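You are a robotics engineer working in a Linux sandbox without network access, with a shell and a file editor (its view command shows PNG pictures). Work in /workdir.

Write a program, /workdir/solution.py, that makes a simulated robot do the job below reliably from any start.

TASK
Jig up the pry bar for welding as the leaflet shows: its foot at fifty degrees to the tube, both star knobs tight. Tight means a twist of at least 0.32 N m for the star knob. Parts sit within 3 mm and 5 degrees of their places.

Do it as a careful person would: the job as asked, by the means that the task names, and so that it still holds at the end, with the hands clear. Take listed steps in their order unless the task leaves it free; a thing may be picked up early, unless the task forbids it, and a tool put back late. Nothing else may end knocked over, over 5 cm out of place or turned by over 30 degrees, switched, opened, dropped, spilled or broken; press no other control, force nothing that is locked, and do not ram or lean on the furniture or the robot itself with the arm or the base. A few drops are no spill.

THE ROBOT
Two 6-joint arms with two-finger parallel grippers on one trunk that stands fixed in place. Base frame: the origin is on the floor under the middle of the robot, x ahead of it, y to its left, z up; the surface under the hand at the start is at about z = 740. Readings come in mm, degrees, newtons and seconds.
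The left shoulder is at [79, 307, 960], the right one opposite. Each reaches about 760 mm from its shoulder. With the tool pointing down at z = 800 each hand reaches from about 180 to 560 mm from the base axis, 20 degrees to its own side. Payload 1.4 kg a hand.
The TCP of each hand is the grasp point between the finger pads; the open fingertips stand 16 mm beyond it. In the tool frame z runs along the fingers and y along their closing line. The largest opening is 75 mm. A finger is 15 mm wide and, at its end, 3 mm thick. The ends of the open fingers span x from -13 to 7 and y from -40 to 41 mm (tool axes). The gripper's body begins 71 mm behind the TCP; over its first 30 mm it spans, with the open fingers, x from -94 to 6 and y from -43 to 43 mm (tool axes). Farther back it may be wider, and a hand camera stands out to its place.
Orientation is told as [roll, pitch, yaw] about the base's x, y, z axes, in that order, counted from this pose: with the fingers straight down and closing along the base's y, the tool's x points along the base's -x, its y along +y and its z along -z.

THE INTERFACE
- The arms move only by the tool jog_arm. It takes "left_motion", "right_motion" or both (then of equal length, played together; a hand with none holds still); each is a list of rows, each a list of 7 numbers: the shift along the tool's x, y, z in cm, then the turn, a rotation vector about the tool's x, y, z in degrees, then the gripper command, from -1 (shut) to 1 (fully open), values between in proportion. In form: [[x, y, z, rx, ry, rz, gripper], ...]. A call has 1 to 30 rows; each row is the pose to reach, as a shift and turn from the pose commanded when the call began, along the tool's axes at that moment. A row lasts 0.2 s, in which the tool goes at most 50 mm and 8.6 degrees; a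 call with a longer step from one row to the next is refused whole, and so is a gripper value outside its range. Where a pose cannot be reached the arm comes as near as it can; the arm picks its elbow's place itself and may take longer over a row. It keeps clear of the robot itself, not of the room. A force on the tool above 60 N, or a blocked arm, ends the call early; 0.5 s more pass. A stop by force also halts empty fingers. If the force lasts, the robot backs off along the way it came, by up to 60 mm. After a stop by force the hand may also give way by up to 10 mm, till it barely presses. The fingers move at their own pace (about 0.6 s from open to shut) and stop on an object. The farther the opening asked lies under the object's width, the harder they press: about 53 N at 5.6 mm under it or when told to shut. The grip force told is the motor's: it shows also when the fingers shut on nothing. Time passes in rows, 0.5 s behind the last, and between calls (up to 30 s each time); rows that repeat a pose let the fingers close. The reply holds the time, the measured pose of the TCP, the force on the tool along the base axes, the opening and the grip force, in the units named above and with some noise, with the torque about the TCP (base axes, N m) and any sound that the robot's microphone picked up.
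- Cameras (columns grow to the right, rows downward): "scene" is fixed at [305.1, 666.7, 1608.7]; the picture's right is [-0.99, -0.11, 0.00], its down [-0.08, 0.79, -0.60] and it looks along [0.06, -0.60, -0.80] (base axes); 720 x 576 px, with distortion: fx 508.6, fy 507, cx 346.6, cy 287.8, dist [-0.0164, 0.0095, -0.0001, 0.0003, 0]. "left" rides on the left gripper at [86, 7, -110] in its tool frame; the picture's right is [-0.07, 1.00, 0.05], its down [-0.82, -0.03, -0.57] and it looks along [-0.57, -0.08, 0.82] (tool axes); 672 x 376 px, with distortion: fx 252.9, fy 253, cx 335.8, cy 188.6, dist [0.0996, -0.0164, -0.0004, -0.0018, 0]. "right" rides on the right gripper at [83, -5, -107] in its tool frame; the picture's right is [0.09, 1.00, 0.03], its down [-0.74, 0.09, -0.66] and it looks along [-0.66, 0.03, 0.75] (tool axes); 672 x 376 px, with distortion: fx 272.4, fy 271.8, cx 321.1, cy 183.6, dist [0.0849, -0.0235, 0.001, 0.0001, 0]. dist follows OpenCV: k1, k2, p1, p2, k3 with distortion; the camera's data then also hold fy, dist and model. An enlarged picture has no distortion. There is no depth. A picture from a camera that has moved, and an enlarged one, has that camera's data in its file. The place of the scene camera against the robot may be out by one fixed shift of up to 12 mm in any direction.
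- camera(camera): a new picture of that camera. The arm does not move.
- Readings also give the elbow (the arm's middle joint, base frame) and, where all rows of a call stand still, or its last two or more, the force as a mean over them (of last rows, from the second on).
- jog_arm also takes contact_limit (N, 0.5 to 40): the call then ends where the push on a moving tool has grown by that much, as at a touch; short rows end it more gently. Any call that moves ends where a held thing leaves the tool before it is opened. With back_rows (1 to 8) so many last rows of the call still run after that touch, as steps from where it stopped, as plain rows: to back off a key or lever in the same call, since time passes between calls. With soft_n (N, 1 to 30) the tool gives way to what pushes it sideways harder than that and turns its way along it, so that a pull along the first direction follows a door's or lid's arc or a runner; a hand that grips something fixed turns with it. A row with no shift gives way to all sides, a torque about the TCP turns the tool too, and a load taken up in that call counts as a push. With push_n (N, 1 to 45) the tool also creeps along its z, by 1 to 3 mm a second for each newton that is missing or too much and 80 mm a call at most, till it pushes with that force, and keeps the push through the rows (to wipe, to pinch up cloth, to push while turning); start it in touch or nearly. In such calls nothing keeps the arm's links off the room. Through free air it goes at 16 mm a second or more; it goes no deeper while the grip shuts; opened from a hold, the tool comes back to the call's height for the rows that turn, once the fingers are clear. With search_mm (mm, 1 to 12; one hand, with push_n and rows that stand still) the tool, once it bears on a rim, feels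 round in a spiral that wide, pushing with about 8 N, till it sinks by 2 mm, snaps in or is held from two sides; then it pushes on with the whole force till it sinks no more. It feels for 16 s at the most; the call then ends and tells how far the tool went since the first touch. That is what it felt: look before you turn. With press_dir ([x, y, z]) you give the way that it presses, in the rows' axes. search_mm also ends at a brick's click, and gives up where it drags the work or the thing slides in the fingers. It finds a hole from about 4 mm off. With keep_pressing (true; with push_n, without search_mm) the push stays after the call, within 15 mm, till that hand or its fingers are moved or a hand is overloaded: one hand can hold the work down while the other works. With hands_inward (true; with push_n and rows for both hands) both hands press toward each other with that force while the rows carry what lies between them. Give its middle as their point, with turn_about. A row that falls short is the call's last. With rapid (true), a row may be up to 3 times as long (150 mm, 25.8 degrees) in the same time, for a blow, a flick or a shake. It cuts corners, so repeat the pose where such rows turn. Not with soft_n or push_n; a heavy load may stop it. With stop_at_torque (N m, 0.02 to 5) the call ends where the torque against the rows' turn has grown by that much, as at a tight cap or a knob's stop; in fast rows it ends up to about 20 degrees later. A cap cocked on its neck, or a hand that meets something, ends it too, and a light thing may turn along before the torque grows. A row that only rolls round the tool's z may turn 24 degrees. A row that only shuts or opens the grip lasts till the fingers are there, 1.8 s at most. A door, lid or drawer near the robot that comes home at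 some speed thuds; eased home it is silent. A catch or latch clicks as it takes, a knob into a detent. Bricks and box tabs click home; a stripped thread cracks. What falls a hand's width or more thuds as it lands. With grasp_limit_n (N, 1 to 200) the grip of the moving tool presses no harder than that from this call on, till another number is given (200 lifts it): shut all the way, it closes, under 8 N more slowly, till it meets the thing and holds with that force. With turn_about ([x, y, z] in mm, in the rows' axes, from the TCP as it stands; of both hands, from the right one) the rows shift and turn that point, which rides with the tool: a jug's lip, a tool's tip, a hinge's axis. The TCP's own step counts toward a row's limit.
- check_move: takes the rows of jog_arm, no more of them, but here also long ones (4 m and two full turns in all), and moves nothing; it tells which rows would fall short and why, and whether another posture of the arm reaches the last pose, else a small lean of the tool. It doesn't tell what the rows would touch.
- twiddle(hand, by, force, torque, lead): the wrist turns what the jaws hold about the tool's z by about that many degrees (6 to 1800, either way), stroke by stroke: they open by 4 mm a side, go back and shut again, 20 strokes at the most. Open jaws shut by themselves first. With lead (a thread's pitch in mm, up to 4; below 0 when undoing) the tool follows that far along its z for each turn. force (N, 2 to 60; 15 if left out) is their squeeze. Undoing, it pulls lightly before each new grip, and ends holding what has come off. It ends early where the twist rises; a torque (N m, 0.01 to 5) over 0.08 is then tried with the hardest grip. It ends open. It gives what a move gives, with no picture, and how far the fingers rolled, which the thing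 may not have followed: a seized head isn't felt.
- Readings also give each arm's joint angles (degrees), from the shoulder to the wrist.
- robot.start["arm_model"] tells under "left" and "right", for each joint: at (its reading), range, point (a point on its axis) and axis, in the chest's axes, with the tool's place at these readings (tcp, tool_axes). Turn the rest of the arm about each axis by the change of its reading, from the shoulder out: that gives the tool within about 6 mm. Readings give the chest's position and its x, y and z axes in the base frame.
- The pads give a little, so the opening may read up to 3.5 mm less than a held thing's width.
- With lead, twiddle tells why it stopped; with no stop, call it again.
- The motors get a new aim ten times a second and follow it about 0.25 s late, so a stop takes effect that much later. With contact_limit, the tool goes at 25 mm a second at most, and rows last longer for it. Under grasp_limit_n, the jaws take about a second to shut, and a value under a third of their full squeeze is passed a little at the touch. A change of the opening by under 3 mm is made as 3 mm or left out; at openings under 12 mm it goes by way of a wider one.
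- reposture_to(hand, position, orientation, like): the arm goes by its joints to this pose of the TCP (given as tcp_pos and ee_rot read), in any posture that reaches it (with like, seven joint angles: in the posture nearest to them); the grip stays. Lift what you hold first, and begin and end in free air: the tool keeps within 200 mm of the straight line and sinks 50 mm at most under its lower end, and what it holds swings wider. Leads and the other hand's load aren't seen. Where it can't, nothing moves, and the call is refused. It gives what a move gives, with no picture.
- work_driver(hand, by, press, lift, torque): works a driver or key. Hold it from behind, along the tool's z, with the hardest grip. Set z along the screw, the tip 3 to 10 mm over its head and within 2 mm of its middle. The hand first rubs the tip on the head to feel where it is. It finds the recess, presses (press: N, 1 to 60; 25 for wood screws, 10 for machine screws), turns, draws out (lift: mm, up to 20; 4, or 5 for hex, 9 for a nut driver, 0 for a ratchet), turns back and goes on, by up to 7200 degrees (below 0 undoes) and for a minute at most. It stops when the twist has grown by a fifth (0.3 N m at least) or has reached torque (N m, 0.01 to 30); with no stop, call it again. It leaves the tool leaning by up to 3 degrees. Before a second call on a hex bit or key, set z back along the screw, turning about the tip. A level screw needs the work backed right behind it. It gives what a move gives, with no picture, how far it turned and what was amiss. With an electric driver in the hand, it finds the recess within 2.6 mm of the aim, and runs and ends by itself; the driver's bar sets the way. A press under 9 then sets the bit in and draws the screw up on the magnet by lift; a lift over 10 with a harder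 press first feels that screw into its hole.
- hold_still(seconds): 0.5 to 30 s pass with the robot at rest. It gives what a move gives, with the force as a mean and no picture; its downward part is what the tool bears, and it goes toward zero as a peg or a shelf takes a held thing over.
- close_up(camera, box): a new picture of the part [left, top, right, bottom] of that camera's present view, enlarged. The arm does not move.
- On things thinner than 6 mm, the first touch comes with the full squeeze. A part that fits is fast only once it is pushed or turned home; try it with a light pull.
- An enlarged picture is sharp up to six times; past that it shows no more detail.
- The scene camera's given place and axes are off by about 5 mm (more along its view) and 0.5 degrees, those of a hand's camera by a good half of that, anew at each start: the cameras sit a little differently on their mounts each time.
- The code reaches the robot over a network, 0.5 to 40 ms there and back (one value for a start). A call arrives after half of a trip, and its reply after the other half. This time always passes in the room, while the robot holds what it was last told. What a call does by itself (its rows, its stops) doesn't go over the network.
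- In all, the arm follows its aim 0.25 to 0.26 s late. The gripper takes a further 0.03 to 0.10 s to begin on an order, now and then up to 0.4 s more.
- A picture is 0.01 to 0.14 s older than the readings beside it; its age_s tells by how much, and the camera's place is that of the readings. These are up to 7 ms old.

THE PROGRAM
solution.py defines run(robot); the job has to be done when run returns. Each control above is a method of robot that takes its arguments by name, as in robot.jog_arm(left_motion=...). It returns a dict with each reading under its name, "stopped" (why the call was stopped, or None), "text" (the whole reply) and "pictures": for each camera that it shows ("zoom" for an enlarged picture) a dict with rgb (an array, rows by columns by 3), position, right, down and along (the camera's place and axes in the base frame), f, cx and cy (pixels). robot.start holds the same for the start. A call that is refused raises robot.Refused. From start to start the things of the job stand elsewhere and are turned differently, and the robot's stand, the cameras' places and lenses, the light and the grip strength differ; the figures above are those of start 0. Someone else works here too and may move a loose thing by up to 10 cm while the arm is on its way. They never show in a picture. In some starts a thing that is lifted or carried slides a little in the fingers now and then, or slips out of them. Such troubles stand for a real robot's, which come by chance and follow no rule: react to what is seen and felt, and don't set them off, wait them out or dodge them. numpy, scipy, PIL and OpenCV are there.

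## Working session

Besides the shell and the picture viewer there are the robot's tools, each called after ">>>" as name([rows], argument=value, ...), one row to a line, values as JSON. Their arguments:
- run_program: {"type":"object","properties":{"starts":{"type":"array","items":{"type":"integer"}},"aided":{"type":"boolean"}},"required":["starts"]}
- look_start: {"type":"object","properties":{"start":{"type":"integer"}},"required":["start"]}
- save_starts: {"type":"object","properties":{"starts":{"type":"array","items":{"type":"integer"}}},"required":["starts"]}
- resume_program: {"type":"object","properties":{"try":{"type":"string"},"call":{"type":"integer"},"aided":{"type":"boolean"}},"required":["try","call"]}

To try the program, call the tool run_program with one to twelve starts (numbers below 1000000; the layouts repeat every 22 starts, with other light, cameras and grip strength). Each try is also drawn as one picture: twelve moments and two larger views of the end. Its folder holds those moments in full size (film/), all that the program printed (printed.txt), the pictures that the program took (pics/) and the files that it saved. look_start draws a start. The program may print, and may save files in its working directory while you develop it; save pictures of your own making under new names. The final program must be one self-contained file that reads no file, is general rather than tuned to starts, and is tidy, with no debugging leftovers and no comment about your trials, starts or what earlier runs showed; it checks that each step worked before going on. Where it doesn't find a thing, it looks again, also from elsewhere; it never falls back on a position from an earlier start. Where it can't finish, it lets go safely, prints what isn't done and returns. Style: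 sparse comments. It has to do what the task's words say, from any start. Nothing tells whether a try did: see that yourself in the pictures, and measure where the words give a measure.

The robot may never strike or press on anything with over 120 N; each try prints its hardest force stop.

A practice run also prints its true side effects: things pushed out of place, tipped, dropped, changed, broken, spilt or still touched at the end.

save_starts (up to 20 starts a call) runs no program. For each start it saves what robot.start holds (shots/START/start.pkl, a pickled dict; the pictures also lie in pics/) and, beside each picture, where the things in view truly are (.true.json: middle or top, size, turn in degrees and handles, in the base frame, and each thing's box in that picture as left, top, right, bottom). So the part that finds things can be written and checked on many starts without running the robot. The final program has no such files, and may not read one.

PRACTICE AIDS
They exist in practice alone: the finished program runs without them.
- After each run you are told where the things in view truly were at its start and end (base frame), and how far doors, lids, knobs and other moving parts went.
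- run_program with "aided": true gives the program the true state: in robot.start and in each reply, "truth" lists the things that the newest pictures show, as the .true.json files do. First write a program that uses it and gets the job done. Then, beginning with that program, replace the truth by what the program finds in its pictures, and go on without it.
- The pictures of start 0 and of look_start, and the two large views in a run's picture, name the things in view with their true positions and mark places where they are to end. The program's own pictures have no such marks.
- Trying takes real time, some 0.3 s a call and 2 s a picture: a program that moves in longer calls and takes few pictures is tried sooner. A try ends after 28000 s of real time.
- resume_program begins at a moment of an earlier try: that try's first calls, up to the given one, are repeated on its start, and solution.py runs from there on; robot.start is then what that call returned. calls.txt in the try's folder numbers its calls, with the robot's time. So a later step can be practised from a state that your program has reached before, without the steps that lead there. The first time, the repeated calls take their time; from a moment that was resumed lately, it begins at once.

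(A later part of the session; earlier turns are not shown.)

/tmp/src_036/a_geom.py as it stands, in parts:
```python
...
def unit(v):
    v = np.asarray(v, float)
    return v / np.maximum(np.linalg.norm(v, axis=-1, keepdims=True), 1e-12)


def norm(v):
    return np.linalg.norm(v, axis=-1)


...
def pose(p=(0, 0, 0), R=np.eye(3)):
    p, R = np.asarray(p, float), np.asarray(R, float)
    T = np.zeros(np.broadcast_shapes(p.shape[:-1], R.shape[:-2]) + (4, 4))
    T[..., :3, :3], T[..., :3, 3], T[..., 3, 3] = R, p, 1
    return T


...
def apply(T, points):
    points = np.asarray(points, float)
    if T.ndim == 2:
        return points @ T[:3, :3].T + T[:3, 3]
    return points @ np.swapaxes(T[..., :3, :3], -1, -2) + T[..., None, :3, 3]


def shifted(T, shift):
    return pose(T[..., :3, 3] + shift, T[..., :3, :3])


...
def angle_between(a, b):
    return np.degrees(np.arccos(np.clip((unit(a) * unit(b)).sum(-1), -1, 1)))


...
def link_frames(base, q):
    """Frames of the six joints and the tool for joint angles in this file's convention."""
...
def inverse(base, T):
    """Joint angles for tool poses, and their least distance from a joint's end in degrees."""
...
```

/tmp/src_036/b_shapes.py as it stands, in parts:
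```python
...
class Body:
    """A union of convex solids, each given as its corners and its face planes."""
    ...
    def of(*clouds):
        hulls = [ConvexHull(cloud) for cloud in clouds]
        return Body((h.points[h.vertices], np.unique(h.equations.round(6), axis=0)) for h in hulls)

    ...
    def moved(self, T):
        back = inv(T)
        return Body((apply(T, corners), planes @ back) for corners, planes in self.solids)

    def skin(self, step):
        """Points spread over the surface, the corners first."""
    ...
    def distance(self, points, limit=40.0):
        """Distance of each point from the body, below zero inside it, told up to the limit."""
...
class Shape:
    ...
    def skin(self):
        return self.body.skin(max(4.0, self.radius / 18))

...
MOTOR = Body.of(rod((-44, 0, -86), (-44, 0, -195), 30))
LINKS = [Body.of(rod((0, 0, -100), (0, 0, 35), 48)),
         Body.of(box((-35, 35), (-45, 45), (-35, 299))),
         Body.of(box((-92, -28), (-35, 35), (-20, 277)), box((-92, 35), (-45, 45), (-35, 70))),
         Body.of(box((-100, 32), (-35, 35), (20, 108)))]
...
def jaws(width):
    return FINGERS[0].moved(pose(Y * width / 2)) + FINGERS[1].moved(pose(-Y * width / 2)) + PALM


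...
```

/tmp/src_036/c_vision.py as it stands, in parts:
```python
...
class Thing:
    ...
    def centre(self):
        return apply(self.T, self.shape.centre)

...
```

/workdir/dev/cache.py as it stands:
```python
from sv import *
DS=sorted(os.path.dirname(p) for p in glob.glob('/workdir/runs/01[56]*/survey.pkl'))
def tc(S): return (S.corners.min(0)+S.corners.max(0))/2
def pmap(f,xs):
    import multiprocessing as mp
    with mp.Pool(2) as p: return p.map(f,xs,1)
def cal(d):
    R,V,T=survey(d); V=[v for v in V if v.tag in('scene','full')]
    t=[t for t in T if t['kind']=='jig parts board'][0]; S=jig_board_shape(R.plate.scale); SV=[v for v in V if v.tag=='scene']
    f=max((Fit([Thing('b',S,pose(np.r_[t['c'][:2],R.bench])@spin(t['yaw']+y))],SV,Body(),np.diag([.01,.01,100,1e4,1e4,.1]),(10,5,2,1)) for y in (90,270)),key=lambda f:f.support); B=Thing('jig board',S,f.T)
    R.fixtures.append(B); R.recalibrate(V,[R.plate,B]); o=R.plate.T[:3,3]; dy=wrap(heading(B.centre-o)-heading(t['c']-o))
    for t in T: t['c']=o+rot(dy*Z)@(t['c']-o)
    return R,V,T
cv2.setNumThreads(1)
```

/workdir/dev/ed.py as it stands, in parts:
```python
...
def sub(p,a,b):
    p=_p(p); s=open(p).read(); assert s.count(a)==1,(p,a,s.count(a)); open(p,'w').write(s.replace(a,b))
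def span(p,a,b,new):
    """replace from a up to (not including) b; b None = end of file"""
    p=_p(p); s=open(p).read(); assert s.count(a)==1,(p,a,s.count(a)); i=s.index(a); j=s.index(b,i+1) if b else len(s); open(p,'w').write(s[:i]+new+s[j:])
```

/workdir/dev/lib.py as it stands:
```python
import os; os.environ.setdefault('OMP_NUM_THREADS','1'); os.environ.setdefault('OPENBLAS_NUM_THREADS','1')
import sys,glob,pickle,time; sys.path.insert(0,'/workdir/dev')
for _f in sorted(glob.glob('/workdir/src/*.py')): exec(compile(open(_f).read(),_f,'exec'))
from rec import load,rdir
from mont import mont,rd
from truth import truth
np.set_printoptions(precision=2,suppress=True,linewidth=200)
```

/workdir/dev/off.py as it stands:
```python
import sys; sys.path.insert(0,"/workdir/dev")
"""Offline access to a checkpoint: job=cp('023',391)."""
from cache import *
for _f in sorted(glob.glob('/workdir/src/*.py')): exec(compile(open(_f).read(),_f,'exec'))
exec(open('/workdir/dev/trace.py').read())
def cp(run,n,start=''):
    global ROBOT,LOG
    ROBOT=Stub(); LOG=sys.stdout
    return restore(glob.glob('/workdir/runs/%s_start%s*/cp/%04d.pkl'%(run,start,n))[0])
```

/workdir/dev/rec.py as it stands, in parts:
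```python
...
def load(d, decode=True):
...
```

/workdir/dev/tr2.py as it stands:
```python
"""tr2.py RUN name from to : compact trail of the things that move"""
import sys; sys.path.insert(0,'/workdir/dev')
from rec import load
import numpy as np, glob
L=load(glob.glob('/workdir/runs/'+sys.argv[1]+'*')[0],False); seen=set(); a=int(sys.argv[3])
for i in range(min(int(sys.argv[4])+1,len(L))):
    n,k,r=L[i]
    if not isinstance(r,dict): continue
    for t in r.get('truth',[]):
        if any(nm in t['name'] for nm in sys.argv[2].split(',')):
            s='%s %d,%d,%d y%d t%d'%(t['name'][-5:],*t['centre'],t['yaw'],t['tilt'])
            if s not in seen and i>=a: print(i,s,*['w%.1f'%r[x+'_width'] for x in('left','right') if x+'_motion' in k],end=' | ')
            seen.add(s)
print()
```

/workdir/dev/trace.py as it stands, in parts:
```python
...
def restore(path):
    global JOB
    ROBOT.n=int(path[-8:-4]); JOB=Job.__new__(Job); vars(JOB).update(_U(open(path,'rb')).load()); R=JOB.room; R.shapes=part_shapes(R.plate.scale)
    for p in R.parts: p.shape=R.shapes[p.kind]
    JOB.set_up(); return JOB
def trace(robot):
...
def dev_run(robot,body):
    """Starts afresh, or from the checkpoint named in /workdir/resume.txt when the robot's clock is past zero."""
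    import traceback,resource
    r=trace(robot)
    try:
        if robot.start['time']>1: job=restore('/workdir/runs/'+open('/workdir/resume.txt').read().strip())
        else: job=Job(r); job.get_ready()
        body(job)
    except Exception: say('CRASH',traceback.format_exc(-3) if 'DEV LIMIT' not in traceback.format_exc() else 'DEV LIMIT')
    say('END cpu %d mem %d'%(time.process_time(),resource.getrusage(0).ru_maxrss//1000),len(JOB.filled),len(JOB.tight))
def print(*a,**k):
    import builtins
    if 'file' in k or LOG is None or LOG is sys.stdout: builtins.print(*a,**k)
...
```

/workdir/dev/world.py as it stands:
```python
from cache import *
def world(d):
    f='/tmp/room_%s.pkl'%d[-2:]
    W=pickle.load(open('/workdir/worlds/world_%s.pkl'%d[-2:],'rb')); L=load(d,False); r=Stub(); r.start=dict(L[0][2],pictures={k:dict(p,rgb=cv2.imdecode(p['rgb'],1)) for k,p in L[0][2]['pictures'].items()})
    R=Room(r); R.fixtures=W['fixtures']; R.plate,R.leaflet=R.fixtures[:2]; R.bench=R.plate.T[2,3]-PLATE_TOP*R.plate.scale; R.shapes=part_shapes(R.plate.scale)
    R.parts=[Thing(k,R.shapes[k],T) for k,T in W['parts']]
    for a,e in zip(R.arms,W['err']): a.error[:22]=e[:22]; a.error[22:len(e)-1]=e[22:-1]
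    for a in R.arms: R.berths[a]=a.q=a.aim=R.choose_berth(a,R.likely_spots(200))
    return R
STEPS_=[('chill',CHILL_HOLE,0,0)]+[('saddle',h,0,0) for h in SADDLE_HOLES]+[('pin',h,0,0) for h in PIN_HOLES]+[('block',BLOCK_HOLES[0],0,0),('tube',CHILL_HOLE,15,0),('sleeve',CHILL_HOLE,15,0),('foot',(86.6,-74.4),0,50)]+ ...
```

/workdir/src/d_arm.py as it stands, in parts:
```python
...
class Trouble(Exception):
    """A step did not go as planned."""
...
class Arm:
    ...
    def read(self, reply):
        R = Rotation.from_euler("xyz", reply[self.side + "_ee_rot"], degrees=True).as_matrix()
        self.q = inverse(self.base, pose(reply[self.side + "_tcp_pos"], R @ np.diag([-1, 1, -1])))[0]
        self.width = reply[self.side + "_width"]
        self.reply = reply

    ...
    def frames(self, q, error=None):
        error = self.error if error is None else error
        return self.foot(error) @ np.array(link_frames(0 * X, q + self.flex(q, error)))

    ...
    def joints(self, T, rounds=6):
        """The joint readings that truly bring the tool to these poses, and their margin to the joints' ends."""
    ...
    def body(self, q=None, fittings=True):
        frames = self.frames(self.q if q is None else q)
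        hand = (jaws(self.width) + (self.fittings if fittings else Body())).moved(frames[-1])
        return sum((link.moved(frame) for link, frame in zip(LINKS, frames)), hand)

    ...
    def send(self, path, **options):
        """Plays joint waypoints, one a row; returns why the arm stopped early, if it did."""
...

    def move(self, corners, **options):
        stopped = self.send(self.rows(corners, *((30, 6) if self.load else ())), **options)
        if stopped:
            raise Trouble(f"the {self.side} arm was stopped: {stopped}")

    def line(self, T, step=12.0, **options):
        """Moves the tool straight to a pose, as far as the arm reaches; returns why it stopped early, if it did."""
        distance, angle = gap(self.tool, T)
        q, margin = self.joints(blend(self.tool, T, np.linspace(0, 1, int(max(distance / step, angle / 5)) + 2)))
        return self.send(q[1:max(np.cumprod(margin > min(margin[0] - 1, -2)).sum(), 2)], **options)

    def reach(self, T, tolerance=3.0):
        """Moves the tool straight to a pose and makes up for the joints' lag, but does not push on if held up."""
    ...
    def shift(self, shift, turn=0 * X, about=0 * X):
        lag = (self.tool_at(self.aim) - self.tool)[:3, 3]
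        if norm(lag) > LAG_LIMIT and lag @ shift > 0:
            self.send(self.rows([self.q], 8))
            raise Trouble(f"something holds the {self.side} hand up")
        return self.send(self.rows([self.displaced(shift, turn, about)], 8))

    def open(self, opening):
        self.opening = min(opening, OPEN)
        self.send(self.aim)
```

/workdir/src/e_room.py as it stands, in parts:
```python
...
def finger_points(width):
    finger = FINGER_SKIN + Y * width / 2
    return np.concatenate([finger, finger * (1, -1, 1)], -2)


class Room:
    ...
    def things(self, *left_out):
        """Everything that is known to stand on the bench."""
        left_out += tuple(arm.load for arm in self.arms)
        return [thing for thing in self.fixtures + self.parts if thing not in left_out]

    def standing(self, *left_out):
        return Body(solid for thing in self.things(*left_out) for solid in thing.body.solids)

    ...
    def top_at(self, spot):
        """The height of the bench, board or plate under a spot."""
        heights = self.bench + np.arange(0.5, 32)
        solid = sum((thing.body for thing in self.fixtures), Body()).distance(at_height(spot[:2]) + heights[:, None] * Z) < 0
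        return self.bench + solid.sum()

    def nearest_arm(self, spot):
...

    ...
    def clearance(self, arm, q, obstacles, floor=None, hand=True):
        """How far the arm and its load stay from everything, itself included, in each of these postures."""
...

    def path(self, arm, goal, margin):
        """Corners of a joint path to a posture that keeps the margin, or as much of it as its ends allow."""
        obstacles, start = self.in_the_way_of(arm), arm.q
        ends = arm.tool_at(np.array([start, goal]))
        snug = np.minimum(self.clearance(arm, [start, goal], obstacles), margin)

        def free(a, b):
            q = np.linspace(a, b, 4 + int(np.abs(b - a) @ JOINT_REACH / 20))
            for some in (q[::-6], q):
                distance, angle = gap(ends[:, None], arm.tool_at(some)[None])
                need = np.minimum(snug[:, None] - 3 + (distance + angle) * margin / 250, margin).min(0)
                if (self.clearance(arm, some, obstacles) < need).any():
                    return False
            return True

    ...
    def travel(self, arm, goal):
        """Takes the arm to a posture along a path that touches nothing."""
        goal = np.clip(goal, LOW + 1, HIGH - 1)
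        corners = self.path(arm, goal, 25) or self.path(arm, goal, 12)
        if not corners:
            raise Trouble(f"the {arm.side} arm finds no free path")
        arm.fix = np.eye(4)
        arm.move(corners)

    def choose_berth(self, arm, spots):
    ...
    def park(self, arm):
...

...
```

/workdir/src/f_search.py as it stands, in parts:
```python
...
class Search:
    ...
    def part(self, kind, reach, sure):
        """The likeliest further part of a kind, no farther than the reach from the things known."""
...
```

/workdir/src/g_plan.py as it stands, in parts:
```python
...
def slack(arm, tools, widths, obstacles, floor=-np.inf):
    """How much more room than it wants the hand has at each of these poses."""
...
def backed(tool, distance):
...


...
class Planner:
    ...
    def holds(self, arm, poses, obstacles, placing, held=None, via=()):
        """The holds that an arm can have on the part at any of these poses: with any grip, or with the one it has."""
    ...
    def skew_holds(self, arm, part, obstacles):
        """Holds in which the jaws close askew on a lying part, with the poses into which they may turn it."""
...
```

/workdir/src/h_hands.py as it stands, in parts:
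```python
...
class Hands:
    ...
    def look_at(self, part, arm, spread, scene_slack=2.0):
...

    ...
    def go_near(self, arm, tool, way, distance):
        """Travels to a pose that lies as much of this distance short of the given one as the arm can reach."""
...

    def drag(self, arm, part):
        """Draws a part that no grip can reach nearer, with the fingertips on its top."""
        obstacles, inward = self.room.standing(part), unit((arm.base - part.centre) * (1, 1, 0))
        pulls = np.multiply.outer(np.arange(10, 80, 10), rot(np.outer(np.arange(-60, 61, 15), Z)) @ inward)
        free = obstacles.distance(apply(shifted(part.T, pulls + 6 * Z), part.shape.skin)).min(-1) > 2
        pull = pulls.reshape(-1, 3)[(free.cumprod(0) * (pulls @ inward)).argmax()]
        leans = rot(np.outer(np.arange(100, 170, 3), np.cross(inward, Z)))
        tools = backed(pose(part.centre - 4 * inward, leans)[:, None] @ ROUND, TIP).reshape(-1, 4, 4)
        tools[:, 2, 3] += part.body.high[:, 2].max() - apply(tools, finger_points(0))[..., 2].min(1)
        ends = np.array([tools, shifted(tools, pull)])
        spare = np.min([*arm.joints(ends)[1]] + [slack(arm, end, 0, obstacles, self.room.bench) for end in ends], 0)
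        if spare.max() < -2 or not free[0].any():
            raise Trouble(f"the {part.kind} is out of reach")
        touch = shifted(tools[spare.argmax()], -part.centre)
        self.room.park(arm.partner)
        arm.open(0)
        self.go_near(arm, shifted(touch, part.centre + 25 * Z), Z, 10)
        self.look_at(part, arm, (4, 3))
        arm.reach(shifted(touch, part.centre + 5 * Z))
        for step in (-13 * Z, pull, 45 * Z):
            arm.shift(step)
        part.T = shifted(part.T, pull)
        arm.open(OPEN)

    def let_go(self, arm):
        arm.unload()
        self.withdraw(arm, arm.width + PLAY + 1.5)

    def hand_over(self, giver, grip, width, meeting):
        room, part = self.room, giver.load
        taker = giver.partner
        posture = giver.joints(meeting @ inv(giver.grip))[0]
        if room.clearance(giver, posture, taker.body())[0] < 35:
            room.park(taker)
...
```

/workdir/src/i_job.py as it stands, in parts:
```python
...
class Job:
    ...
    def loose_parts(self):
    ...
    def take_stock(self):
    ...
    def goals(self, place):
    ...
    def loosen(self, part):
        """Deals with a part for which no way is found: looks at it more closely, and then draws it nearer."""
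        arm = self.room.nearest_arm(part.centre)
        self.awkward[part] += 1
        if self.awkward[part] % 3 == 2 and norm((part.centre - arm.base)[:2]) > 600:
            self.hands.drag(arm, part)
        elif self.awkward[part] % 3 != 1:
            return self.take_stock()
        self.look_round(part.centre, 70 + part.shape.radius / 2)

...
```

View /workdir/runs/041_start90/film/11_811s.png

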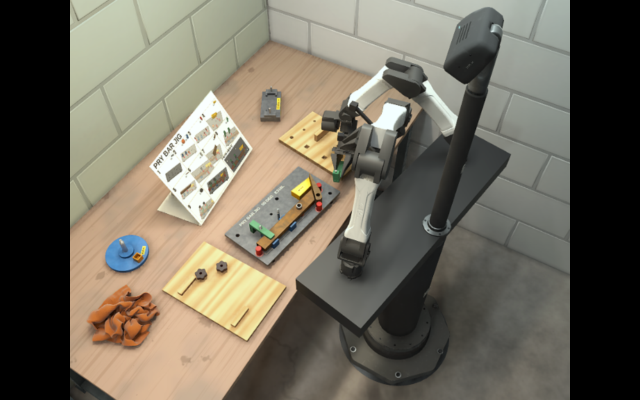

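```bash
cd /workdir/dev && ls ../runs/041_start90/cp | tail -9; cat > /tmp/q1.py <<'E'
exec(open('/workdir/dev/off.py').read())
from rec import load
np.set_printoptions(precision=1,suppress=True,linewidth=170)
R=load('/workdir/runs/041_start90')
print(type(R),len(R))
for n in (738,740,742,744,746):
    r=R[n] if not isinstance(R,tuple) else R[1][n]
    print(n,[ (x if isinstance(x,str) else (x.get('text','')[:330] if isinstance(x,dict) and 'text' in x else '')) for x in r])
for n in (737,739,741,745):
    job=cp('041',n,'90'); room=job.room; l,r=room.arms
    print(n,l.q,r.q,room.berths[l],room.clearance(l,l.q,r.body()),room.clearance(l,l.q,r.body(),hand=False),room.clearance(r,r.q,l.body(),hand=False), l.error[6:12], r.error[6:12])
    p=room.path(l,room.berths[l],25); print(p)
    if p:
        rows=l.rows(p); print(np.array([r.body().distance(apply(l.frames(q)[-1],l.outline)).min() for q in rows]))
        print(np.array([room.clearance(l,q,r.body(),hand=False)[0] for q in rows]))
E
python /tmp/q1.py 2>&1 | cut -c1-700
```

```text
0697.pkl
0718.pkl
0737.pkl
0739.pkl
0741.pkl
0745.pkl
0747.pkl
0751.pkl
0753.pkl
<class 'list'> 754
738 ['jog_arm', '', 'time: 797.9\nleft_tcp_pos: [312.9, 34.5, 1013.2]\nleft_ee_rot: [-2.6, 41.2, -156.9]\nleft_force: [0.9, -1.3, -1.5]\nleft_ft_torque: [-0.03, -0.01, 0.0]\nleft_width: 25.2\nleft_gripper_force: 0.1\nleft_joint angles: [69.2, 19.3, 0.0, 90.4, 75.8, 131.0, -84.6]\nleft_elbow: [98.1, 200.0, 1209.0]\nleft hand out of reach, approached as far as']
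740 ['jog_arm', '', 'time: 799.7\nleft_tcp_pos: [313.2, 34.5, 1013.1]\nleft_ee_rot: [-2.6, 41.2, -156.8]\nleft_force: [-0.9, 1.2, -1.2]\nleft_ft_torque: [-0.02, -0.02, -0.02]\nleft_width: 25.2\nleft_gripper_force: 0.1\nleft_joint angles: [69.2, 19.4, 0.0, 90.4, 75.7, 131.0, -84.6]\nleft_elbow: [98.0, 199.1, 1209.0]\nleft hand out of reach, approached as far ']
742 ['jog_arm', '', 'time: 801.5\nleft_tcp_pos: [313.3, 34.6, 1013.0]\nleft_ee_rot: [-2.6, 41.2, -156.8]\nleft_force: [-0.1, -0.7, -1.1]\nleft_ft_torque: [0.01, 0.02, 0.0]\nleft_width: 25.2\nleft_gripper_force: 0.0\nleft_joint angles: [69.2, 19.4, 0.0, 90.4, 75.7, 131.0, -84.6]\nleft_elbow: [98.0, 199.1, 1209.0]\nleft hand out of reach, approached as far as ']
744 ['jog_arm', '', 'time: 803.0\nleft_tcp_pos: [313.3, 34.7, 1012.9]\nleft_ee_rot: [-2.6, 41.2, -156.8]\nleft_force: [0.6, -1.1, -0.6]\nleft_ft_torque: [0.01, -0.03, 0.02]\nleft_width: 25.2\nleft_gripper_force: 0.1\nleft_joint angles: [69.2, 19.4, 0.0, 90.4, 75.7, 131.0, -84.6]\nleft_elbow: [98.0, 199.1, 1209.0]\nleft hand out of reach, approached as far as']
746 ['jog_arm', '', 'time: 804.8\nleft_tcp_pos: [313.2, 34.8, 1012.6]\nleft_ee_rot: [-2.6, 41.2, -156.8]\nleft_force: [0.6, -1.1, -1.4]\nleft_ft_torque: [0.02, -0.02, 0.02]\nleft_width: 25.2\nleft_gripper_force: 0.0\nleft_joint angles: [69.1, 19.4, 0.0, 90.5, 75.7, 131.0, -84.6]\nleft_elbow: [98.0, 199.1, 1209.0]\nleft hand out of reach, approached as far as']
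737 [-69.5  26.8 107.1  51.9 -40.9  84.2] [ 30.3  38.9 107.7  26.  -45.5  98. ] [134.5  13.1 100.6  75.3   0.  -20. ] [37.7] [37.7] [38.5] [18.   2.1 -0.5 -0.   0.1  0.5] [25.8  1.6  1.2  0.2 -0.6  0.1]
[array([-69.3,  19.8,  95.2,  70.5, -40.9,  84.4]), array([-69.2,  18.8,  80.6,  86.1, -41. ,  84.6]), array([134.5,  13.1, 100.6,  75.3,   0. , -20. ])]
[34.1 18.8 14.6 40.  40.  40.  35.8 36.  40.  40.  40.  40.  40.  40.  40.  40.  40.  40.  40.  40.  40.  40.  40.  40.  40.  40.  40.  40.  40.  40.  40.  40.  40.
 40.  40.  40.  40.  40.  40.  40.  40.  40.  40. ]
[29.2 29.2 29.2 30.7 32.1 32.6 35.4 40.  40.  40.  40.  40.  40.  40.  40.  40.  40.  40.  40.  40.  40.  40.  40.  40.  40.  40.  40.  40.  40.  40.  40.  40.  40.
 40.  40.  40.  40.  40.  40.  40.  40.  40.  40. ]
739 [-69.2  19.3  90.4  75.7 -41.   84.7] [ 30.3  38.8 107.8  25.8 -45.4  98.1] [134.5  13.1 100.6  75.3   0.  -20. ] [25.8] [29.8] [27.7] [18.   2.1 -0.5 -0.   0.1  0.5] [25.8  1.6  1.2  0.2 -0.6  0.1]
[array([-69.1,  19.1,  81.6,  84.7, -41. ,  84.8]), array([134.5,  13.1, 100.6,  75.3,   0. , -20. ])]
[18.9 34.7 31.3 31.8 31.4 31.4 40.  40.  40.  40.  40.  40.  40.  40.  40.  40.  40.  40.  40.  40.  40.  40.  40.  40.  40.  40.  40.  40.  40.  40.  40.  40.  40.
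 40.  40.  40.  40.  40.  40.  40.  40. ]
[28.9 29.8 31.3 32.5 40.  40.  40.  40.  40.  40.  40.  40.  40.  40.  40.  40.  40.  40.  40.  40.  40.  40.  40.  40.  40.  40.  40.  40.  40.  40.  40.  40.  40.
 40.  40.  40.  40.  40.  40.  40.  40. ]
741 [-69.1  19.4  90.3  75.8 -41.   84.6] [ 30.3  38.8 107.8  25.8 -45.4  98.1] [134.5  13.1 100.6  75.3   0.  -20. ] [25.6] [29.4] [27.6] [18.   2.1 -0.5 -0.   0.1  0.5] [25.8  1.6  1.2  0.2 -0.6  0.1]
[array([-69.1,  19.2,  81.5,  84.7, -41. ,  84.7]), array([134.5,  13.1, 100.6,  75.3,   0. , -20. ])]
[18.9 34.6 31.2 31.7 31.3 31.8 40.  40.  40.  40.  40.  40.  40.  40.  40.  40.  40.  40.  40.  40.  40.  40.  40.  40.  40.  40.  40.  40.  40.  40.  40.  40.  40.
 40.  40.  40.  40.  40.  40.  40.  40. ]
[28.5 29.4 30.9 32.2 40.  40.  40.  40.  40.  40.  40.  40.  40.  40.  40.  40.  40.  40.  40.  40.  40.  40.  40.  40.  40.  40.  40.  40.  40.  40.  40.  40.  40.
 40.  40.  40.  40.  40.  40.  40.  40. ]
745 [-69.1  19.4  90.4  75.7 -41.   84.7] [ 30.3  38.8 107.8  25.8 -45.4  98.1] [134.5  13.1 100.6  75.3   0.  -20. ] [25.8] [29.6] [27.8] [18.   2.1 -0.5 -0.   0.1  0.5] [25.8  1.6  1.2  0.2 -0.6  0.1]
[array([-69. ,  19.1,  81.6,  84.6, -41. ,  84.8]), array([134.5,  13.1, 100.6,  75.3,   0. , -20. ])]
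[18.6 34.4 31.3 31.5 31.2 31.9 40.  40.  40.  40.  40.  40.  40.  40.  40.  40.  40.  40.  40.  40.  40.  40.  40.  40.  40.  40.  40.  40.  40.  40.  40.  40.  40.
 40.  40.  40.  40.  40.  40.  40.  40. ]
[28.6 29.6 31.1 32.4 40.  40.  40.  40.  40.  40.  40.  40.  40.  40.  40.  40.  40.  40.  40.  40.  40.  40.  40.  40.  40.  40.  40.  40.  40.  40.  40.  40.  40.
 40.  40.  40.  40.  40.  40.  40.  40. ]
```

```bash
cd /workdir && grep -l "meet the other arm" runs/*/log.txt; grep -h "out of reach, approached" runs/0[34]*/log.txt | sed 's/.*(row [0-9]*: //' | cut -c1-50 | sort | uniq -c | sort -rn | head; cd dev; cat > /tmp/q1.py <<'E'
exec(open('/workdir/dev/off.py').read())
from rec import load
np.set_printoptions(precision=1,suppress=True,linewidth=170)
R=load('/workdir/runs/041_start90')
print([l for l in R[738][2]['text'].split('\n') if 'reach' in l])
job=cp('041',739,'90'); room=job.room; l,r=room.arms
def parts(a,nominal,w=None):
    fr=np.array(link_frames(a.base,a.q)) if nominal else a.frames(a.q)
    out={'L%d'%i:LINKS[i].moved(fr[i]) for i in range(len(LINKS))}
    out['jaws']=jaws(w or a.width).moved(fr[-1]); out['motor']=MOTOR.moved(fr[-1]); out['cam']=Body.of(a.housing).moved(fr[-1])
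    return out
for nominal,w in ((0,None),(1,None),(1,75)):
    A,B=parts(l,nominal,w),parts(r,nominal,w)
    print(nominal,w,[(a,b,round(float(d),1)) for a in A for b in B if (d:=B[b].distance(A[a].skin(5),100).min())<70])
E
python /tmp/q1.py 2>&1 | cut -c1-900; grep -n "LINKS\b" ../src/b_shapes.py; grep -n -A6 "^LINKS" ../src/b_shapes.py; grep -n "^MOTOR\|^PALM" ../src/b_shapes.py
```

```text
runs/041_start90/log.txt
      8 the arm would meet the other arm; shor
      3 the arm can't take that pose from this
      3 joint 4 at its end (1 is at the should
      1 joint 6 at its end (1 is at the should
['left hand out of reach, approached as far as the arm can: row 4 (row 4: the arm would meet the other arm; short by 43.0 mm and 0.0 degrees)']
0 None [('L3', 'L1', 29.8), ('L3', 'L2', 29.8), ('jaws', 'cam', 21.0)]
1 None [('L3', 'L1', 20.6), ('L3', 'L2', 17.6), ('jaws', 'cam', 2.7), ('motor', 'cam', 61.2)]
1 75 [('L3', 'L1', 20.6), ('L3', 'L2', 17.6), ('jaws', 'L2', 66.5), ('jaws', 'L3', 68.8), ('jaws', 'cam', -3.1), ('motor', 'cam', 61.2)]
317:LINKS = [Body.of(rod((0, 0, -100), (0, 0, 35), 48)),
317:LINKS = [Body.of(rod((0, 0, -100), (0, 0, 35), 48)),
318-         Body.of(box((-35, 35), (-45, 45), (-35, 299))),
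319-         Body.of(box((-92, -28), (-35, 35), (-20, 277)), box((-92, 35), (-45, 45), (-35, 70))),
320-         Body.of(box((-100, 32), (-35, 35), (20, 108)))]
321-TRUNK = Body.of(box((-70, 165), (-422, 422), (815, 862)), rod((0, 0, 0), (0, 0, 820), 90),
322-                rod((-32, 0, 860), (-32, 0, 1560), 26), box((-90, 40), (-110, 110), (1540, 1680)))
323-
315:PALM = Body.of(box((-94, 6), (-43, 43), (-86, -59)))
316:MOTOR = Body.of(rod((-44, 0, -86), (-44, 0, -195), 30))
```

```bash
cd /workdir && ls runs/041_start94/cp | tail -6; cat dev/why.py; cd dev; python tr2.py 041_start94 strap 0 830 | head -20; grep -n "strap" ../runs/041_start94/log.txt | grep -v "see " | head
```

```text
0723.pkl
0724.pkl
0767.pkl
0783.pkl
0784.pkl
0827.pkl
"""why.py NN kind: what keeps each part of that kind from being picked"""
from world import *
d=[d for d in DS if d[-2:]==sys.argv[1]][0]; R=world(d); k=sys.argv[2]; pl=Planner(R,k)
gone=sys.argv[3:]; R.parts=[p for p in R.parts if p.kind not in gone]
for p in [p for p in R.parts if p.kind==k]:
    print(k,p.centre.round(),'tilt',round(angle_between(p.T[:3,2],Z)),'low',(apply(p.T,p.shape.corners)[:,2].min()-R.top_at(p.centre)).round(1),'bench',round(R.bench),[round(norm((p.centre-a.base-a.error[6:9])[:2])) for a in R.arms])
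    for arm in R.arms:
        T=((p.T@pl.symmetry)[:,None]@pl.grips).reshape(-1,4,4); W=np.tile(pl.widths,len(pl.symmetry))
        i=np.flatnonzero((T[:,2,2]<.1)&(inverse(arm.base,T)[1]>-25))
        if not len(i): continue
        T,W=T[i],W[i]; q,m=arm.joints(T); sl=slack(arm,T,W+PLAY,R.standing(p)+TRUNK,R.bench); m2=arm.joints(shifted(T,(DEPTH[k]+12)*Z))[1]
        sc=np.minimum(np.minimum(m,m2+2)-.5,sl+.5)
        for j in np.argsort(-sc)[:3]:
            pts=apply(T[j],np.vstack([finger_points(W[j]+PLAY),PALM_SKIN,arm.fitting_points])); t=min(R.things(p),key=lambda t:t.body.distance(pts).min())
            print('  ',arm.side,'m %.1f %.1f slack %.1f lean %d'%(m[j],m2[j],sl[j],angle_between(T[j,:3,2],-Z)),q[j].round(),t.kind,apply(inv(T[j]),pts[t.body.distance(pts).argmin()]).round())
0 strap 627,-1,766 y-77 t0 | 0 strap 696,-74,741 y100 t90 | 419 strap 627,-2,766 y-77 t0 w34.6 | 670 strap 627,-3,766 y-76 t0 w21.1 | 671 strap 621,0,779 y-76 t1 w21.1 | 672 strap 623,-2,789 y-76 t1 w21.1 | 673 strap 624,-1,791 y-76 t1 w21.1 | 676 strap 524,243,815 y-176 t2 w21.1 | 680 strap 525,239,804 y-177 t0 w21.1 | 684 strap 526,238,802 y-177 t0 w21.1 | 686 strap 525,238,801 y-177 t0 w21.1 | 690 strap 525,238,800 y-177 t0 w21.1 | 692 strap 526,239,798 y-177 t0 w21.1 | 693 strap 525,239,794 y-177 t0 w21.1 | 694 strap 526,239,790 y-177 t0 w21.1 | 695 strap 526,239,787 y-177 t0 w21.1 | 696 strap 525,239,782 y-177 t0 w21.1 | 697 strap 525,239,779 y-177 t0 w21.1 | 698 strap 525,239,776 y-177 t0 w21.1 | 699 strap 525,239,775 y-177 t1 w21.1 | 700 strap 525,239,774 y-177 t0 w31.0 | 
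237: 659  696  pick strap left cost 4.7 lean 44 [617. -15. 781.] [ -0. -16.  45.] [-0.   0.7 -0.7]
242: 675  713  seat strap left lean 44
255: 704  735 misfit strap 0.9 mm 0.2 deg [ 0.2 -0.8 -0.5] E[ 0.2 -0.5  0.4] t0/0
257: 723  777 TROUBLE no strap can be brought to its place
258: 724  777 DRAG right strap [686. -92. 752.]
259: 724  777 TROUBLE the strap is out of reach
261: 767  832 TROUBLE no strap can be brought to its place
263: 783  875 TROUBLE no strap can be brought to its place
264: 784  875 DRAG right strap [687. -90. 752.]
265: 784  875 TROUBLE the strap is out of reach
```

View /workdir/runs/041_start94/film/11_936s.png

```text
The path /workdir/runs/041_start94/film/11_936s.png does not exist. Please provide a valid path.
```

```bash
cd /workdir && cp runs/041_start94/film/11_*.png /tmp/m.png; cd dev; cat > /tmp/q2.py <<'E'
exec(open('/workdir/dev/off.py').read())
np.set_printoptions(precision=1,suppress=True,linewidth=170)
job=cp('041',724,'94'); R=room=job.room
k='strap'; pl=job.planners[k]
p=[p for p in job.loose_parts() if p.kind==k][0]
print(k,p.centre.round(),'tilt',round(angle_between(p.T[:3,2],Z)),p.T[:3,:3].round(2),'low',(apply(p.T,p.shape.corners)[:,2].min()-R.top_at(p.centre)).round(1),'bench',round(R.bench),[round(norm((p.centre-a.base-a.error[6:9])[:2])) for a in R.arms])
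print([(t.kind,t.body.distance(apply(p.T,p.shape.skin),200).min().round()) for t in R.things(p) if t.body.distance(apply(p.T,p.shape.skin),200).min()<100])
print(R.arms[1].error)
ob=R.standing(p)+R.trunk
for arm in R.arms:
    print(arm.side,'starts',len(pl.holds(arm,p.T@pl.symmetry,ob,False)),'skew',len(pl.skew_holds(arm,p,ob)))
    for place in STEPS[-2]:
        if place not in job.filled: print('ends',len(pl.holds(arm,job.goals(place),ob,True)))
    T=((p.T@pl.symmetry)[:,None]@pl.grips).reshape(-1,4,4); W=np.tile(pl.widths,len(pl.symmetry))
    i=np.flatnonzero((T[:,2,2]<.1)&(inverse(arm.base,T)[1]>-25))
    if not len(i): continue
    T,W=T[i],W[i]; q,m=arm.joints(T); sl=slack(arm,T,W+PLAY,ob,R.bench); m2=arm.joints(shifted(T,(DEPTH[k]+12)*Z))[1]
    sc=np.minimum(np.minimum(m,m2+2)-.5,sl+.5)
    for j in np.argsort(-sc)[:4]:
        pts=apply(T[j],np.vstack([finger_points(W[j]+PLAY),PALM_SKIN,arm.fitting_points])); t=min(R.things(p),key=lambda t:t.body.distance(pts).min())
        print('  ',arm.side,'m %.1f %.1f slack %.1f lean %d'%(m[j],m2[j],sl[j],angle_between(T[j,:3,2],-Z)),q[j].round(),t.kind,apply(inv(T[j]),pts[t.body.distance(pts).argmin()]).round())
arm=R.arms[1]; part=p
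obstacles, inward = room.standing(part), unit((arm.base - part.centre) * (1, 1, 0))
pulls = np.multiply.outer(np.arange(10, 80, 10), rot(np.outer(np.arange(-60, 61, 15), Z)) @ inward)
dist = obstacles.distance(apply(shifted(part.T, pulls + 6 * Z), part.shape.skin)).min(-1); free=dist>2
print(dist)
pull = pulls.reshape(-1, 3)[(free.cumprod(0) * (pulls @ inward)).argmax()]
leans = rot(np.outer(np.arange(100, 170, 3), np.cross(inward, Z)))
tools = backed(pose(part.centre - 4 * inward, leans)[:, None] @ ROUND, TIP).reshape(-1, 4, 4)
tools[:, 2, 3] += part.body.high[:, 2].max() - apply(tools, finger_points(0))[..., 2].min(1)
ends = np.array([tools, shifted(tools, pull)])
S=np.array([*arm.joints(ends)[1]] + [slack(arm, end, 0, obstacles, room.bench) for end in ends])
print(pull,S.min(0).max(),S[:,S.min(0).argmax()])
E
python /tmp/q2.py 2>&1 | cut -c1-400
```

```text
strap [686. -92. 752.] tilt 90 [[-0.   1.   0.2]
 [-0.   0.2 -1. ]
 [-1.  -0.   0. ]] low -18.0 bench 741 [738, 672]
[('board', np.float64(-1.0))]
[  0.1   0.6   0.5  -0.4  -0.4  -2.4  -6.6 -16.9  10.5  -0.2  -0.1   0.1   1.7  -0.3   0.7  -0.1  -0.   -0.1   0.   -0.    0.2   0.   -0.1  -1.    0.6  -0. ]
left starts 0 skew 0
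ends 49
   left m -9.0 -8.9 slack -11.2 lean 66 [-27. 107.   6.   5.  38. 115.] board [  6. -24. -45.]
   left m -9.3 -9.0 slack -11.3 lean 66 [-26. 106.   6.   6.  39. 116.] board [-87. -26. -64.]
   left m -3.7 4.9 slack -11.4 lean 71 [-27. 100.  23. -16.   9. -69.] board [ -1.  17. -34.]
   left m -9.0 -9.0 slack -11.5 lean 71 [-26. 108.   6.  -7.  10. -69.] board [ -1.  17. -34.]
right starts 0 skew 0
ends 0
   right m 17.3 17.1 slack -5.5 lean 44 [19. 69. 58.  7.  4.  7.] board [ 3. 12. 12.]
   right m 10.5 10.3 slack -5.6 lean 44 [19. 76. 45. 14.  4.  6.] board [ 3. 12. 12.]
   right m -5.0 -5.0 slack -5.7 lean 44 [19. 91. 14. 30.  4.  6.] board [ 3. 13.  9.]
   right m -5.0 -5.0 slack -5.9 lean 44 [19. 91. 14. 30.  4.  6.] board [ 4. 13.  6.]
[[-7.  -8.3 -8.4 -8.4 -8.4 -8.4 -8.2 -7.5 -5.3]
 [-8.5 -8.6 -8.4 -8.4 -8.4 -8.4 -8.4 -8.4 -8.4]
 [-8.6 -8.6 -8.6 -8.4 -8.4 -8.4 -8.4 -8.4 -5.2]
 [-8.6 -8.6 -8.6 -8.4 -8.4 -8.4 -8.4 -4.7 -1.7]
 [-8.6 -8.6 -8.6 -8.4 -8.4 -8.4 -4.7 -0.9  6.1]
 [-8.6 -8.6 -8.6 -8.6 -8.4 -8.4 -3.7  6.7 15.2]
 [-8.6 -8.6 -8.6 -8.6 -8.4 -8.4  0.8 14.3 24.2]]
[-7.5  6.6  0. ] 4.243365739788275 [10.2 12.3  4.2  4.2]
```

View /tmp/m.png

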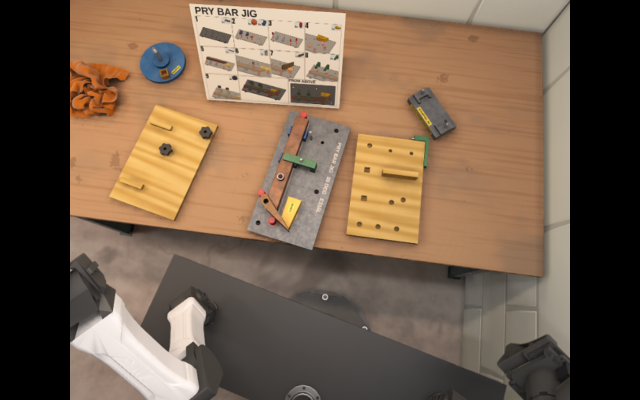

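```bash
cd /workdir && grep -n "class Body" -A48 src/b_shapes.py | grep -v '"""' | head -80; grep -n "self.skin\|self.centre" src/b_shapes.py; grep -n "\.move(\|\.path(" src/*.py dev/trace.py; cat dev/one.py; cat solution.py
```

```text
5:class Body:
7-
8-    def __init__(self, solids=()):
9-        self.solids = list(solids)
10-        self.low = np.array([c.min(0) for c, _ in self.solids]).reshape(-1, 3)
11-        self.high = np.array([c.max(0) for c, _ in self.solids]).reshape(-1, 3)
12-
13-    @staticmethod
14-    def of(*clouds):
15-        hulls = [ConvexHull(cloud) for cloud in clouds]
16-        return Body((h.points[h.vertices], np.unique(h.equations.round(6), axis=0)) for h in hulls)
17-
18-    def __add__(self, other):
19-        return Body(self.solids + other.solids)
20-
21-    def moved(self, T):
22-        back = inv(T)
23-        return Body((apply(T, corners), planes @ back) for corners, planes in self.solids)
24-
25-    def skin(self, step):
27-        clouds = [corners for corners, _ in self.solids]
28-        for corners, _ in self.solids:
29-            for triangle in corners[ConvexHull(corners).simplices]:
30-                count = int(2 * norm(triangle - np.roll(triangle, 1, 0)).max() / step) + 1
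31-                i, j = np.triu_indices(count + 1)
32-                clouds.append(np.c_[i, j - i, count - j] / count @ triangle)
33-        points = np.vstack(clouds)
34-        points = points[self.distance(points, 1) > -0.3]
35-        tree, free = cKDTree(points), np.ones(len(points), bool)
36-        for i, point in enumerate(points):
37-            if free[i]:
38-                free[tree.query_ball_point(point, 0.8 * step)] = False
39-                free[i] = True
40-        return points[free]
41-
42-    def between(self, a, b, radius):
44-        line = a + np.linspace(0, 1, 60)[:, None, None] ** 2 * (b - a)
45-        near = norm(line - np.clip(line, self.low, self.high)).min(0) < radius
46-        return Body(s for s, keep in zip(self.solids, near) if keep)
47-
48-    def distance(self, points, limit=40.0):
50-        flat = np.reshape(points, (-1, 3))
51-        result = np.full(len(flat), float(limit))
52-        if self.solids:
53-            close = np.flatnonzero(flat[:, 2] < self.high[:, 2].max() + limit)
143:        self.centre = (self.paint.low.min(0) + self.paint.high.max(0)) / 2
144:        self.radius = norm(self.corners - self.centre).max()
181:            i, outward = self.visible(self.centre + (300 + 2 * self.radius) * way)
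195:        return np.c_[apply(poses, [self.centre])[:, 0], R @ skew, 1.5 * axes]
src/e_room.py:124:        corners = self.path(arm, goal, 25) or self.path(arm, goal, 12)
src/e_room.py:128:        arm.move(corners)
exec(open('/workdir/dev/lib.py').read()); exec(open('/workdir/dev/trace.py').read())
def body(job):
    job.advance()
    ROBOT.camera(camera='scene')
def run(robot): dev_run(robot,body)
exec(open('/workdir/dev/lib.py').read()); exec(open('/workdir/dev/trace.py').read())
def body(job):
    job.work()
    job.leave()
    ROBOT.camera(camera='scene')
def run(robot): dev_run(robot,body)
```

```bash
cd /workdir && cat > /tmp/e.py <<'E'
exec(open('/workdir/dev/ed.py').read())
sub('e','''    def path(self, arm, goal, margin):''','''    def path(self, arm, goal, margin, barred):''')
sub('e','''            q = np.linspace(a, b, 4 + int(np.abs(b - a) @ JOINT_REACH / 20))
''','''            if a is start and any(unit((b - a) * JOINT_REACH) @ unit(way * JOINT_REACH) > 0.9 for way in barred):
                return False
            q = np.linspace(a, b, 4 + int(np.abs(b - a) @ JOINT_REACH / 20))
''')
sub('e','''        """Takes the arm to a posture along a path that touches nothing."""
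        goal = np.clip(goal, LOW + 1, HIGH - 1)
        corners = self.path(arm, goal, 25) or self.path(arm, goal, 12)
        if not corners:
            raise Trouble(f"the {arm.side} arm finds no free path")
        arm.fix = np.eye(4)
        arm.move(corners)
''','''        """Takes the arm to a posture along a path that touches nothing, and along another where the robot bars it."""
        goal, barred = np.clip(goal, LOW + 1, HIGH - 1), []
        while len(barred) < 5 and (corners := self.path(arm, goal, 25, barred) or self.path(arm, goal, 12, barred)):
            arm.fix, rows = np.eye(4), np.vstack([arm.aim, arm.rows(corners, *((30, 6) if arm.load else ()))])
            stopped = arm.send(rows[1:])
            if not stopped:
                return
            if stopped != "out of reach":
                raise Trouble(f"the {arm.side} arm was stopped: {stopped}")
            barred.append(np.diff(rows, axis=0)[norm(rows[:-1] - arm.q).argmin()])
        raise Trouble(f"the {arm.side} arm finds no free path")
''')
sub('d','''    def move(self, corners, **options):
        stopped = self.send(self.rows(corners, *((30, 6) if self.load else ())), **options)
        if stopped:
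            raise Trouble(f"the {self.side} arm was stopped: {stopped}")

''','')
span('h','    def drag(self, arm, part):','    def let_go(self, arm):','''    def drag(self, arm, part):
        """Slides a part that no grip can reach into the open and nearer, with the fingertips on its top."""
        obstacles, skin = self.room.standing(part), apply(part.T, part.shape.skin)
        beside = Body(itertools.compress(obstacles.solids, obstacles.high[:, 2] > skin[:, 2].min() + 4))
        home = (arm.base - part.centre) * (1, 1, 0)
        pulls = np.multiply.outer(np.arange(10, 80, 10), ROUND[:, :3, 0])
        free = beside.distance(skin + pulls[:, :, None], 16).min(-1)
        gain = 4 * free + pulls @ unit(home) * (norm(home) > 600) - norm(pulls) / 8
        pull = pulls.reshape(-1, 3)[np.where((free > 1).cumprod(0), gain, -np.inf).argmax()]
        top = skin[skin[:, 2] > skin[:, 2].max() - 2]
        spot = top[np.exp(-norm(top[:, None] - top) / 10).sum(1).argmax()]
        leans = rot(np.outer(np.arange(100, 180, 3), np.cross(unit(home), Z)))
        tools = backed(pose(spot, leans)[:, None] @ ROUND, TIP).reshape(-1, 4, 4)
        tools[:, 2, 3] += spot[2] - apply(tools, finger_points(0))[..., 2].min(1)
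        ends = np.array([tools, shifted(tools, pull)])
        spare = np.min([*arm.joints(ends)[1]] + [slack(arm, end, 0, obstacles, self.room.bench) for end in ends], 0)
        if spare.max() < -2 or free[0].max() <= 1:
            raise Trouble(f"the {part.kind} is out of reach")
        touch = shifted(tools[spare.argmax()], -part.centre)
        self.room.park(arm.partner)
        arm.open(0)
        self.go_near(arm, shifted(touch, part.centre + 25 * Z), Z, 10)
        self.look_at(part, arm, (4, 3))
        arm.reach(shifted(touch, part.centre + 5 * Z), 1.5)
        try:
            arm.shift(-13 * Z)
            arm.shift(pull + 4 * unit(pull))
            part.T = shifted(part.T, pull)
        finally:
            arm.line(shifted(arm.tool, 35 * Z))
        arm.open(OPEN)

''')
sub('i','''        """Deals with a part for which no way is found: looks at it more closely, and then draws it nearer."""
        arm = self.room.nearest_arm(part.centre)
        self.awkward[part] += 1
        if self.awkward[part] % 3 == 2 and norm((part.centre - arm.base)[:2]) > 600:
            self.hands.drag(arm, part)
        elif self.awkward[part] % 3 != 1:
            return self.take_stock()
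''','''        """Deals with a part for which no way is found: looks at it more closely, and then slides it elsewhere."""
        self.awkward[part] += 1
        if self.awkward[part] % 4 == 0:
            return self.take_stock()
        if self.awkward[part] % 4 > 1:
            self.hands.drag(self.room.nearest_arm(part.centre), part)
''')
E
python /tmp/e.py; grep -n "def let_go" -B3 -A3 src/h_hands.py; cat dev/ed.py; echo 041_start94/cp/0724.pkl > resume.txt; sed -n 722,726p runs/041_start94/calls.txt
```

```text
184-            arm.line(shifted(arm.tool, 35 * Z))
185-        arm.open(OPEN)
186-
187:    def let_go(self, arm):
188-        arm.unload()
189-        self.withdraw(arm, arm.width + PLAY + 1.5)
190-
import os; os.chdir('/workdir')
import glob as _g
def _p(p): return p if '/' in p or '.' in p else _g.glob('src/%s_*.py'%p)[0]
def sub(p,a,b):
    p=_p(p); s=open(p).read(); assert s.count(a)==1,(p,a,s.count(a)); open(p,'w').write(s.replace(a,b))
def span(p,a,b,new):
    """replace from a up to (not including) b; b None = end of file"""
    p=_p(p); s=open(p).read(); assert s.count(a)==1,(p,a,s.count(a)); i=s.index(a); j=s.index(b,i+1) if b else len(s); open(p,'w').write(s[:i]+new+s[j:])
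722 772.5 s close_up
723 777.0 s jog_arm
724 777.4 s close_up
725 778.5 s close_up
726 779.8 s close_up
```

```bash
cd /workdir && python - <<'E'
exec(open('/workdir/dev/ed.py').read())
sub('dev/trace.py',"restore('/workdir/runs/'+open('/workdir/resume.txt').read().strip())","restore('/workdir/runs/'+min(open('/workdir/resume.txt').read().split(),key=lambda c:abs(robot.start['time']-float([l.split() for l in open('/workdir/runs/'+c.split('/')[0]+'/calls.txt') if l.split()[0]==str(int(c[-8:-4]))][0][1]))))")
E
printf "041_start94/cp/0724.pkl\n041_start90/cp/0737.pkl\n" > resume.txt; cp dev/one.py solution.py
```

```text
(no output)
```

>>> resume_program(try="041_start90", call=737, aided=true)

```text
start 90: the program ran to its end; ended at 860 s after 55 calls; force stops 0; side effects: none; picture: runs/042_start90/film.png
truly, at the start (base frame, mm): jig plate middle [406.0, 227.0, 780.0], turned -88.0 degrees; stop pin middle [392.0, -165.0, 766.0], turned 88.0 degrees; stop pin middle [336.0, -236.0, 761.0], turned -1.0 degrees; stop pin middle [304.0, -84.0, 761.0], turned 147.0 degrees; tube saddle middle [487.0, 15.0, 753.0], turned -85.0 degrees; clamp strap middle [585.0, -125.0, 775.0], turned -89.0 degrees; tube saddle middle [556.0, -62.0, 765.0], turned 85.0 degrees; clamp strap middle [638.0, -170.0, 754.0], turned -97.0 degrees; copper chill block middle [633.0, -61.0, 758.0], turned 81.0 degrees; angle block middle [436.0, -273.0, 755.0], turned 170.0 degrees; handle tube middle [320.0, 619.0, 772.0], turned 14.0 degrees; steel sleeve middle [350.0, 505.0, 767.0], turned -70.0 degrees; forged bar foot middle [273.0, 492.0, 772.0], turned -37.0 degrees; star knob middle [408.0, 515.0, 761.0], turned -43.0 degrees; star knob middle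 [438.0, 578.0, 761.0], turned 38.0 degrees; bar parts board middle [355.0, 560.0, 751.0], turned -80.0 degrees
truly, at the end (base frame, mm): jig plate middle [406.0, 227.0, 780.0], turned -88.0 degrees; stop pin middle [353.0, 402.0, 774.0], turned -134.0 degrees; tube saddle middle [358.0, 259.0, 772.0], turned 92.0 degrees; clamp strap middle [390.0, 347.0, 783.0], turned -88.0 degrees; tube saddle middle [355.0, 346.0, 772.0], turned 92.0 degrees; clamp strap middle [394.0, 260.0, 783.0], turned -88.0 degrees; copper chill block middle [361.0, 196.0, 766.0], turned 113.0 degrees; angle block middle [419.0, 112.0, 771.0], turned -88.0 degrees; handle tube middle [359.0, 249.0, 789.0], turned -88.0 degrees; steel sleeve middle [361.0, 198.0, 796.0], turned -143.0 degrees; forged bar foot middle [377.0, 94.0, 786.0], turned -38.0 degrees; star knob middle [408.0, 515.0, 761.0], turned -43.0 degrees; star knob middle [438.0, 578.0, 761.0], turned 38.0 degrees; leaflet middle [738.0, 285.0, 863.0], turned -72.0 degrees; bar parts board middle [355.0, 560.0, 751.0], turned -80.0 degrees; jig parts board middle [513.0, -125.0, 765.0], turned -89.0 degrees
```

>>> resume_program(try="041_start94", call=724, aided=true)

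```text
start 94: the program ran to its end; ended at 829 s after 27 calls; force stops 0; side effects: none; picture: runs/043_start94/film.png
truly, at the start (base frame, mm): jig plate middle [492.0, 226.0, 771.0], turned -176.0 degrees; stop pin middle [447.0, 101.0, 740.0], turned 14.0 degrees; stop pin middle [389.0, 60.0, 752.0], turned -89.0 degrees; stop pin middle [480.0, -154.0, 752.0], turned -77.0 degrees; tube saddle middle [500.0, 33.0, 756.0], turned 103.0 degrees; clamp strap middle [627.0, -1.0, 766.0], turned -77.0 degrees; tube saddle middle [584.0, 53.0, 756.0], turned 103.0 degrees; clamp strap middle [696.0, -74.0, 741.0], turned 100.0 degrees; copper chill block middle [659.0, 71.0, 749.0], turned -55.0 degrees; angle block middle [528.0, -76.0, 755.0], turned -77.0 degrees; handle tube middle [384.0, 707.0, 766.0], turned 7.0 degrees; steel sleeve middle [371.0, 589.0, 760.0], turned 64.0 degrees; forged bar foot middle [301.0, 588.0, 765.0], turned -61.0 degrees; star knob middle [430.0, 631.0, 754.0], turned -18.0 degrees; star knob middle [520.0, 542.0, 754.0], turned 115.0 degrees; bar parts board middle [401.0, 627.0, 743.0], turned -89.0 degrees
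truly, at the end (base frame, mm): jig plate middle [492.0, 226.0, 771.0], turned -176.0 degrees; stop pin middle [341.0, 250.0, 765.0], turned -156.0 degrees; stop pin middle [403.0, 307.0, 765.0], turned 36.0 degrees; stop pin middle [665.0, 284.0, 765.0], turned -29.0 degrees; tube saddle middle [523.0, 275.0, 763.0], turned 3.0 degrees; clamp strap middle [525.0, 239.0, 774.0], turned -177.0 degrees; tube saddle middle [610.0, 280.0, 763.0], turned -176.0 degrees; clamp strap middle [732.0, -125.0, 741.0], turned 64.0 degrees; copper chill block middle [461.0, 271.0, 757.0], turned -151.0 degrees; angle block middle [379.0, 211.0, 763.0], turned -177.0 degrees; handle tube middle [513.0, 274.0, 780.0], turned -177.0 degrees; steel sleeve middle [462.0, 272.0, 787.0], turned -124.0 degrees; forged bar foot middle [359.0, 250.0, 777.0], turned -126.0 degrees; star knob middle [430.0, 631.0, 754.0], turned -18.0 degrees; star knob middle [520.0, 542.0, 754.0], turned 115.0 degrees
```

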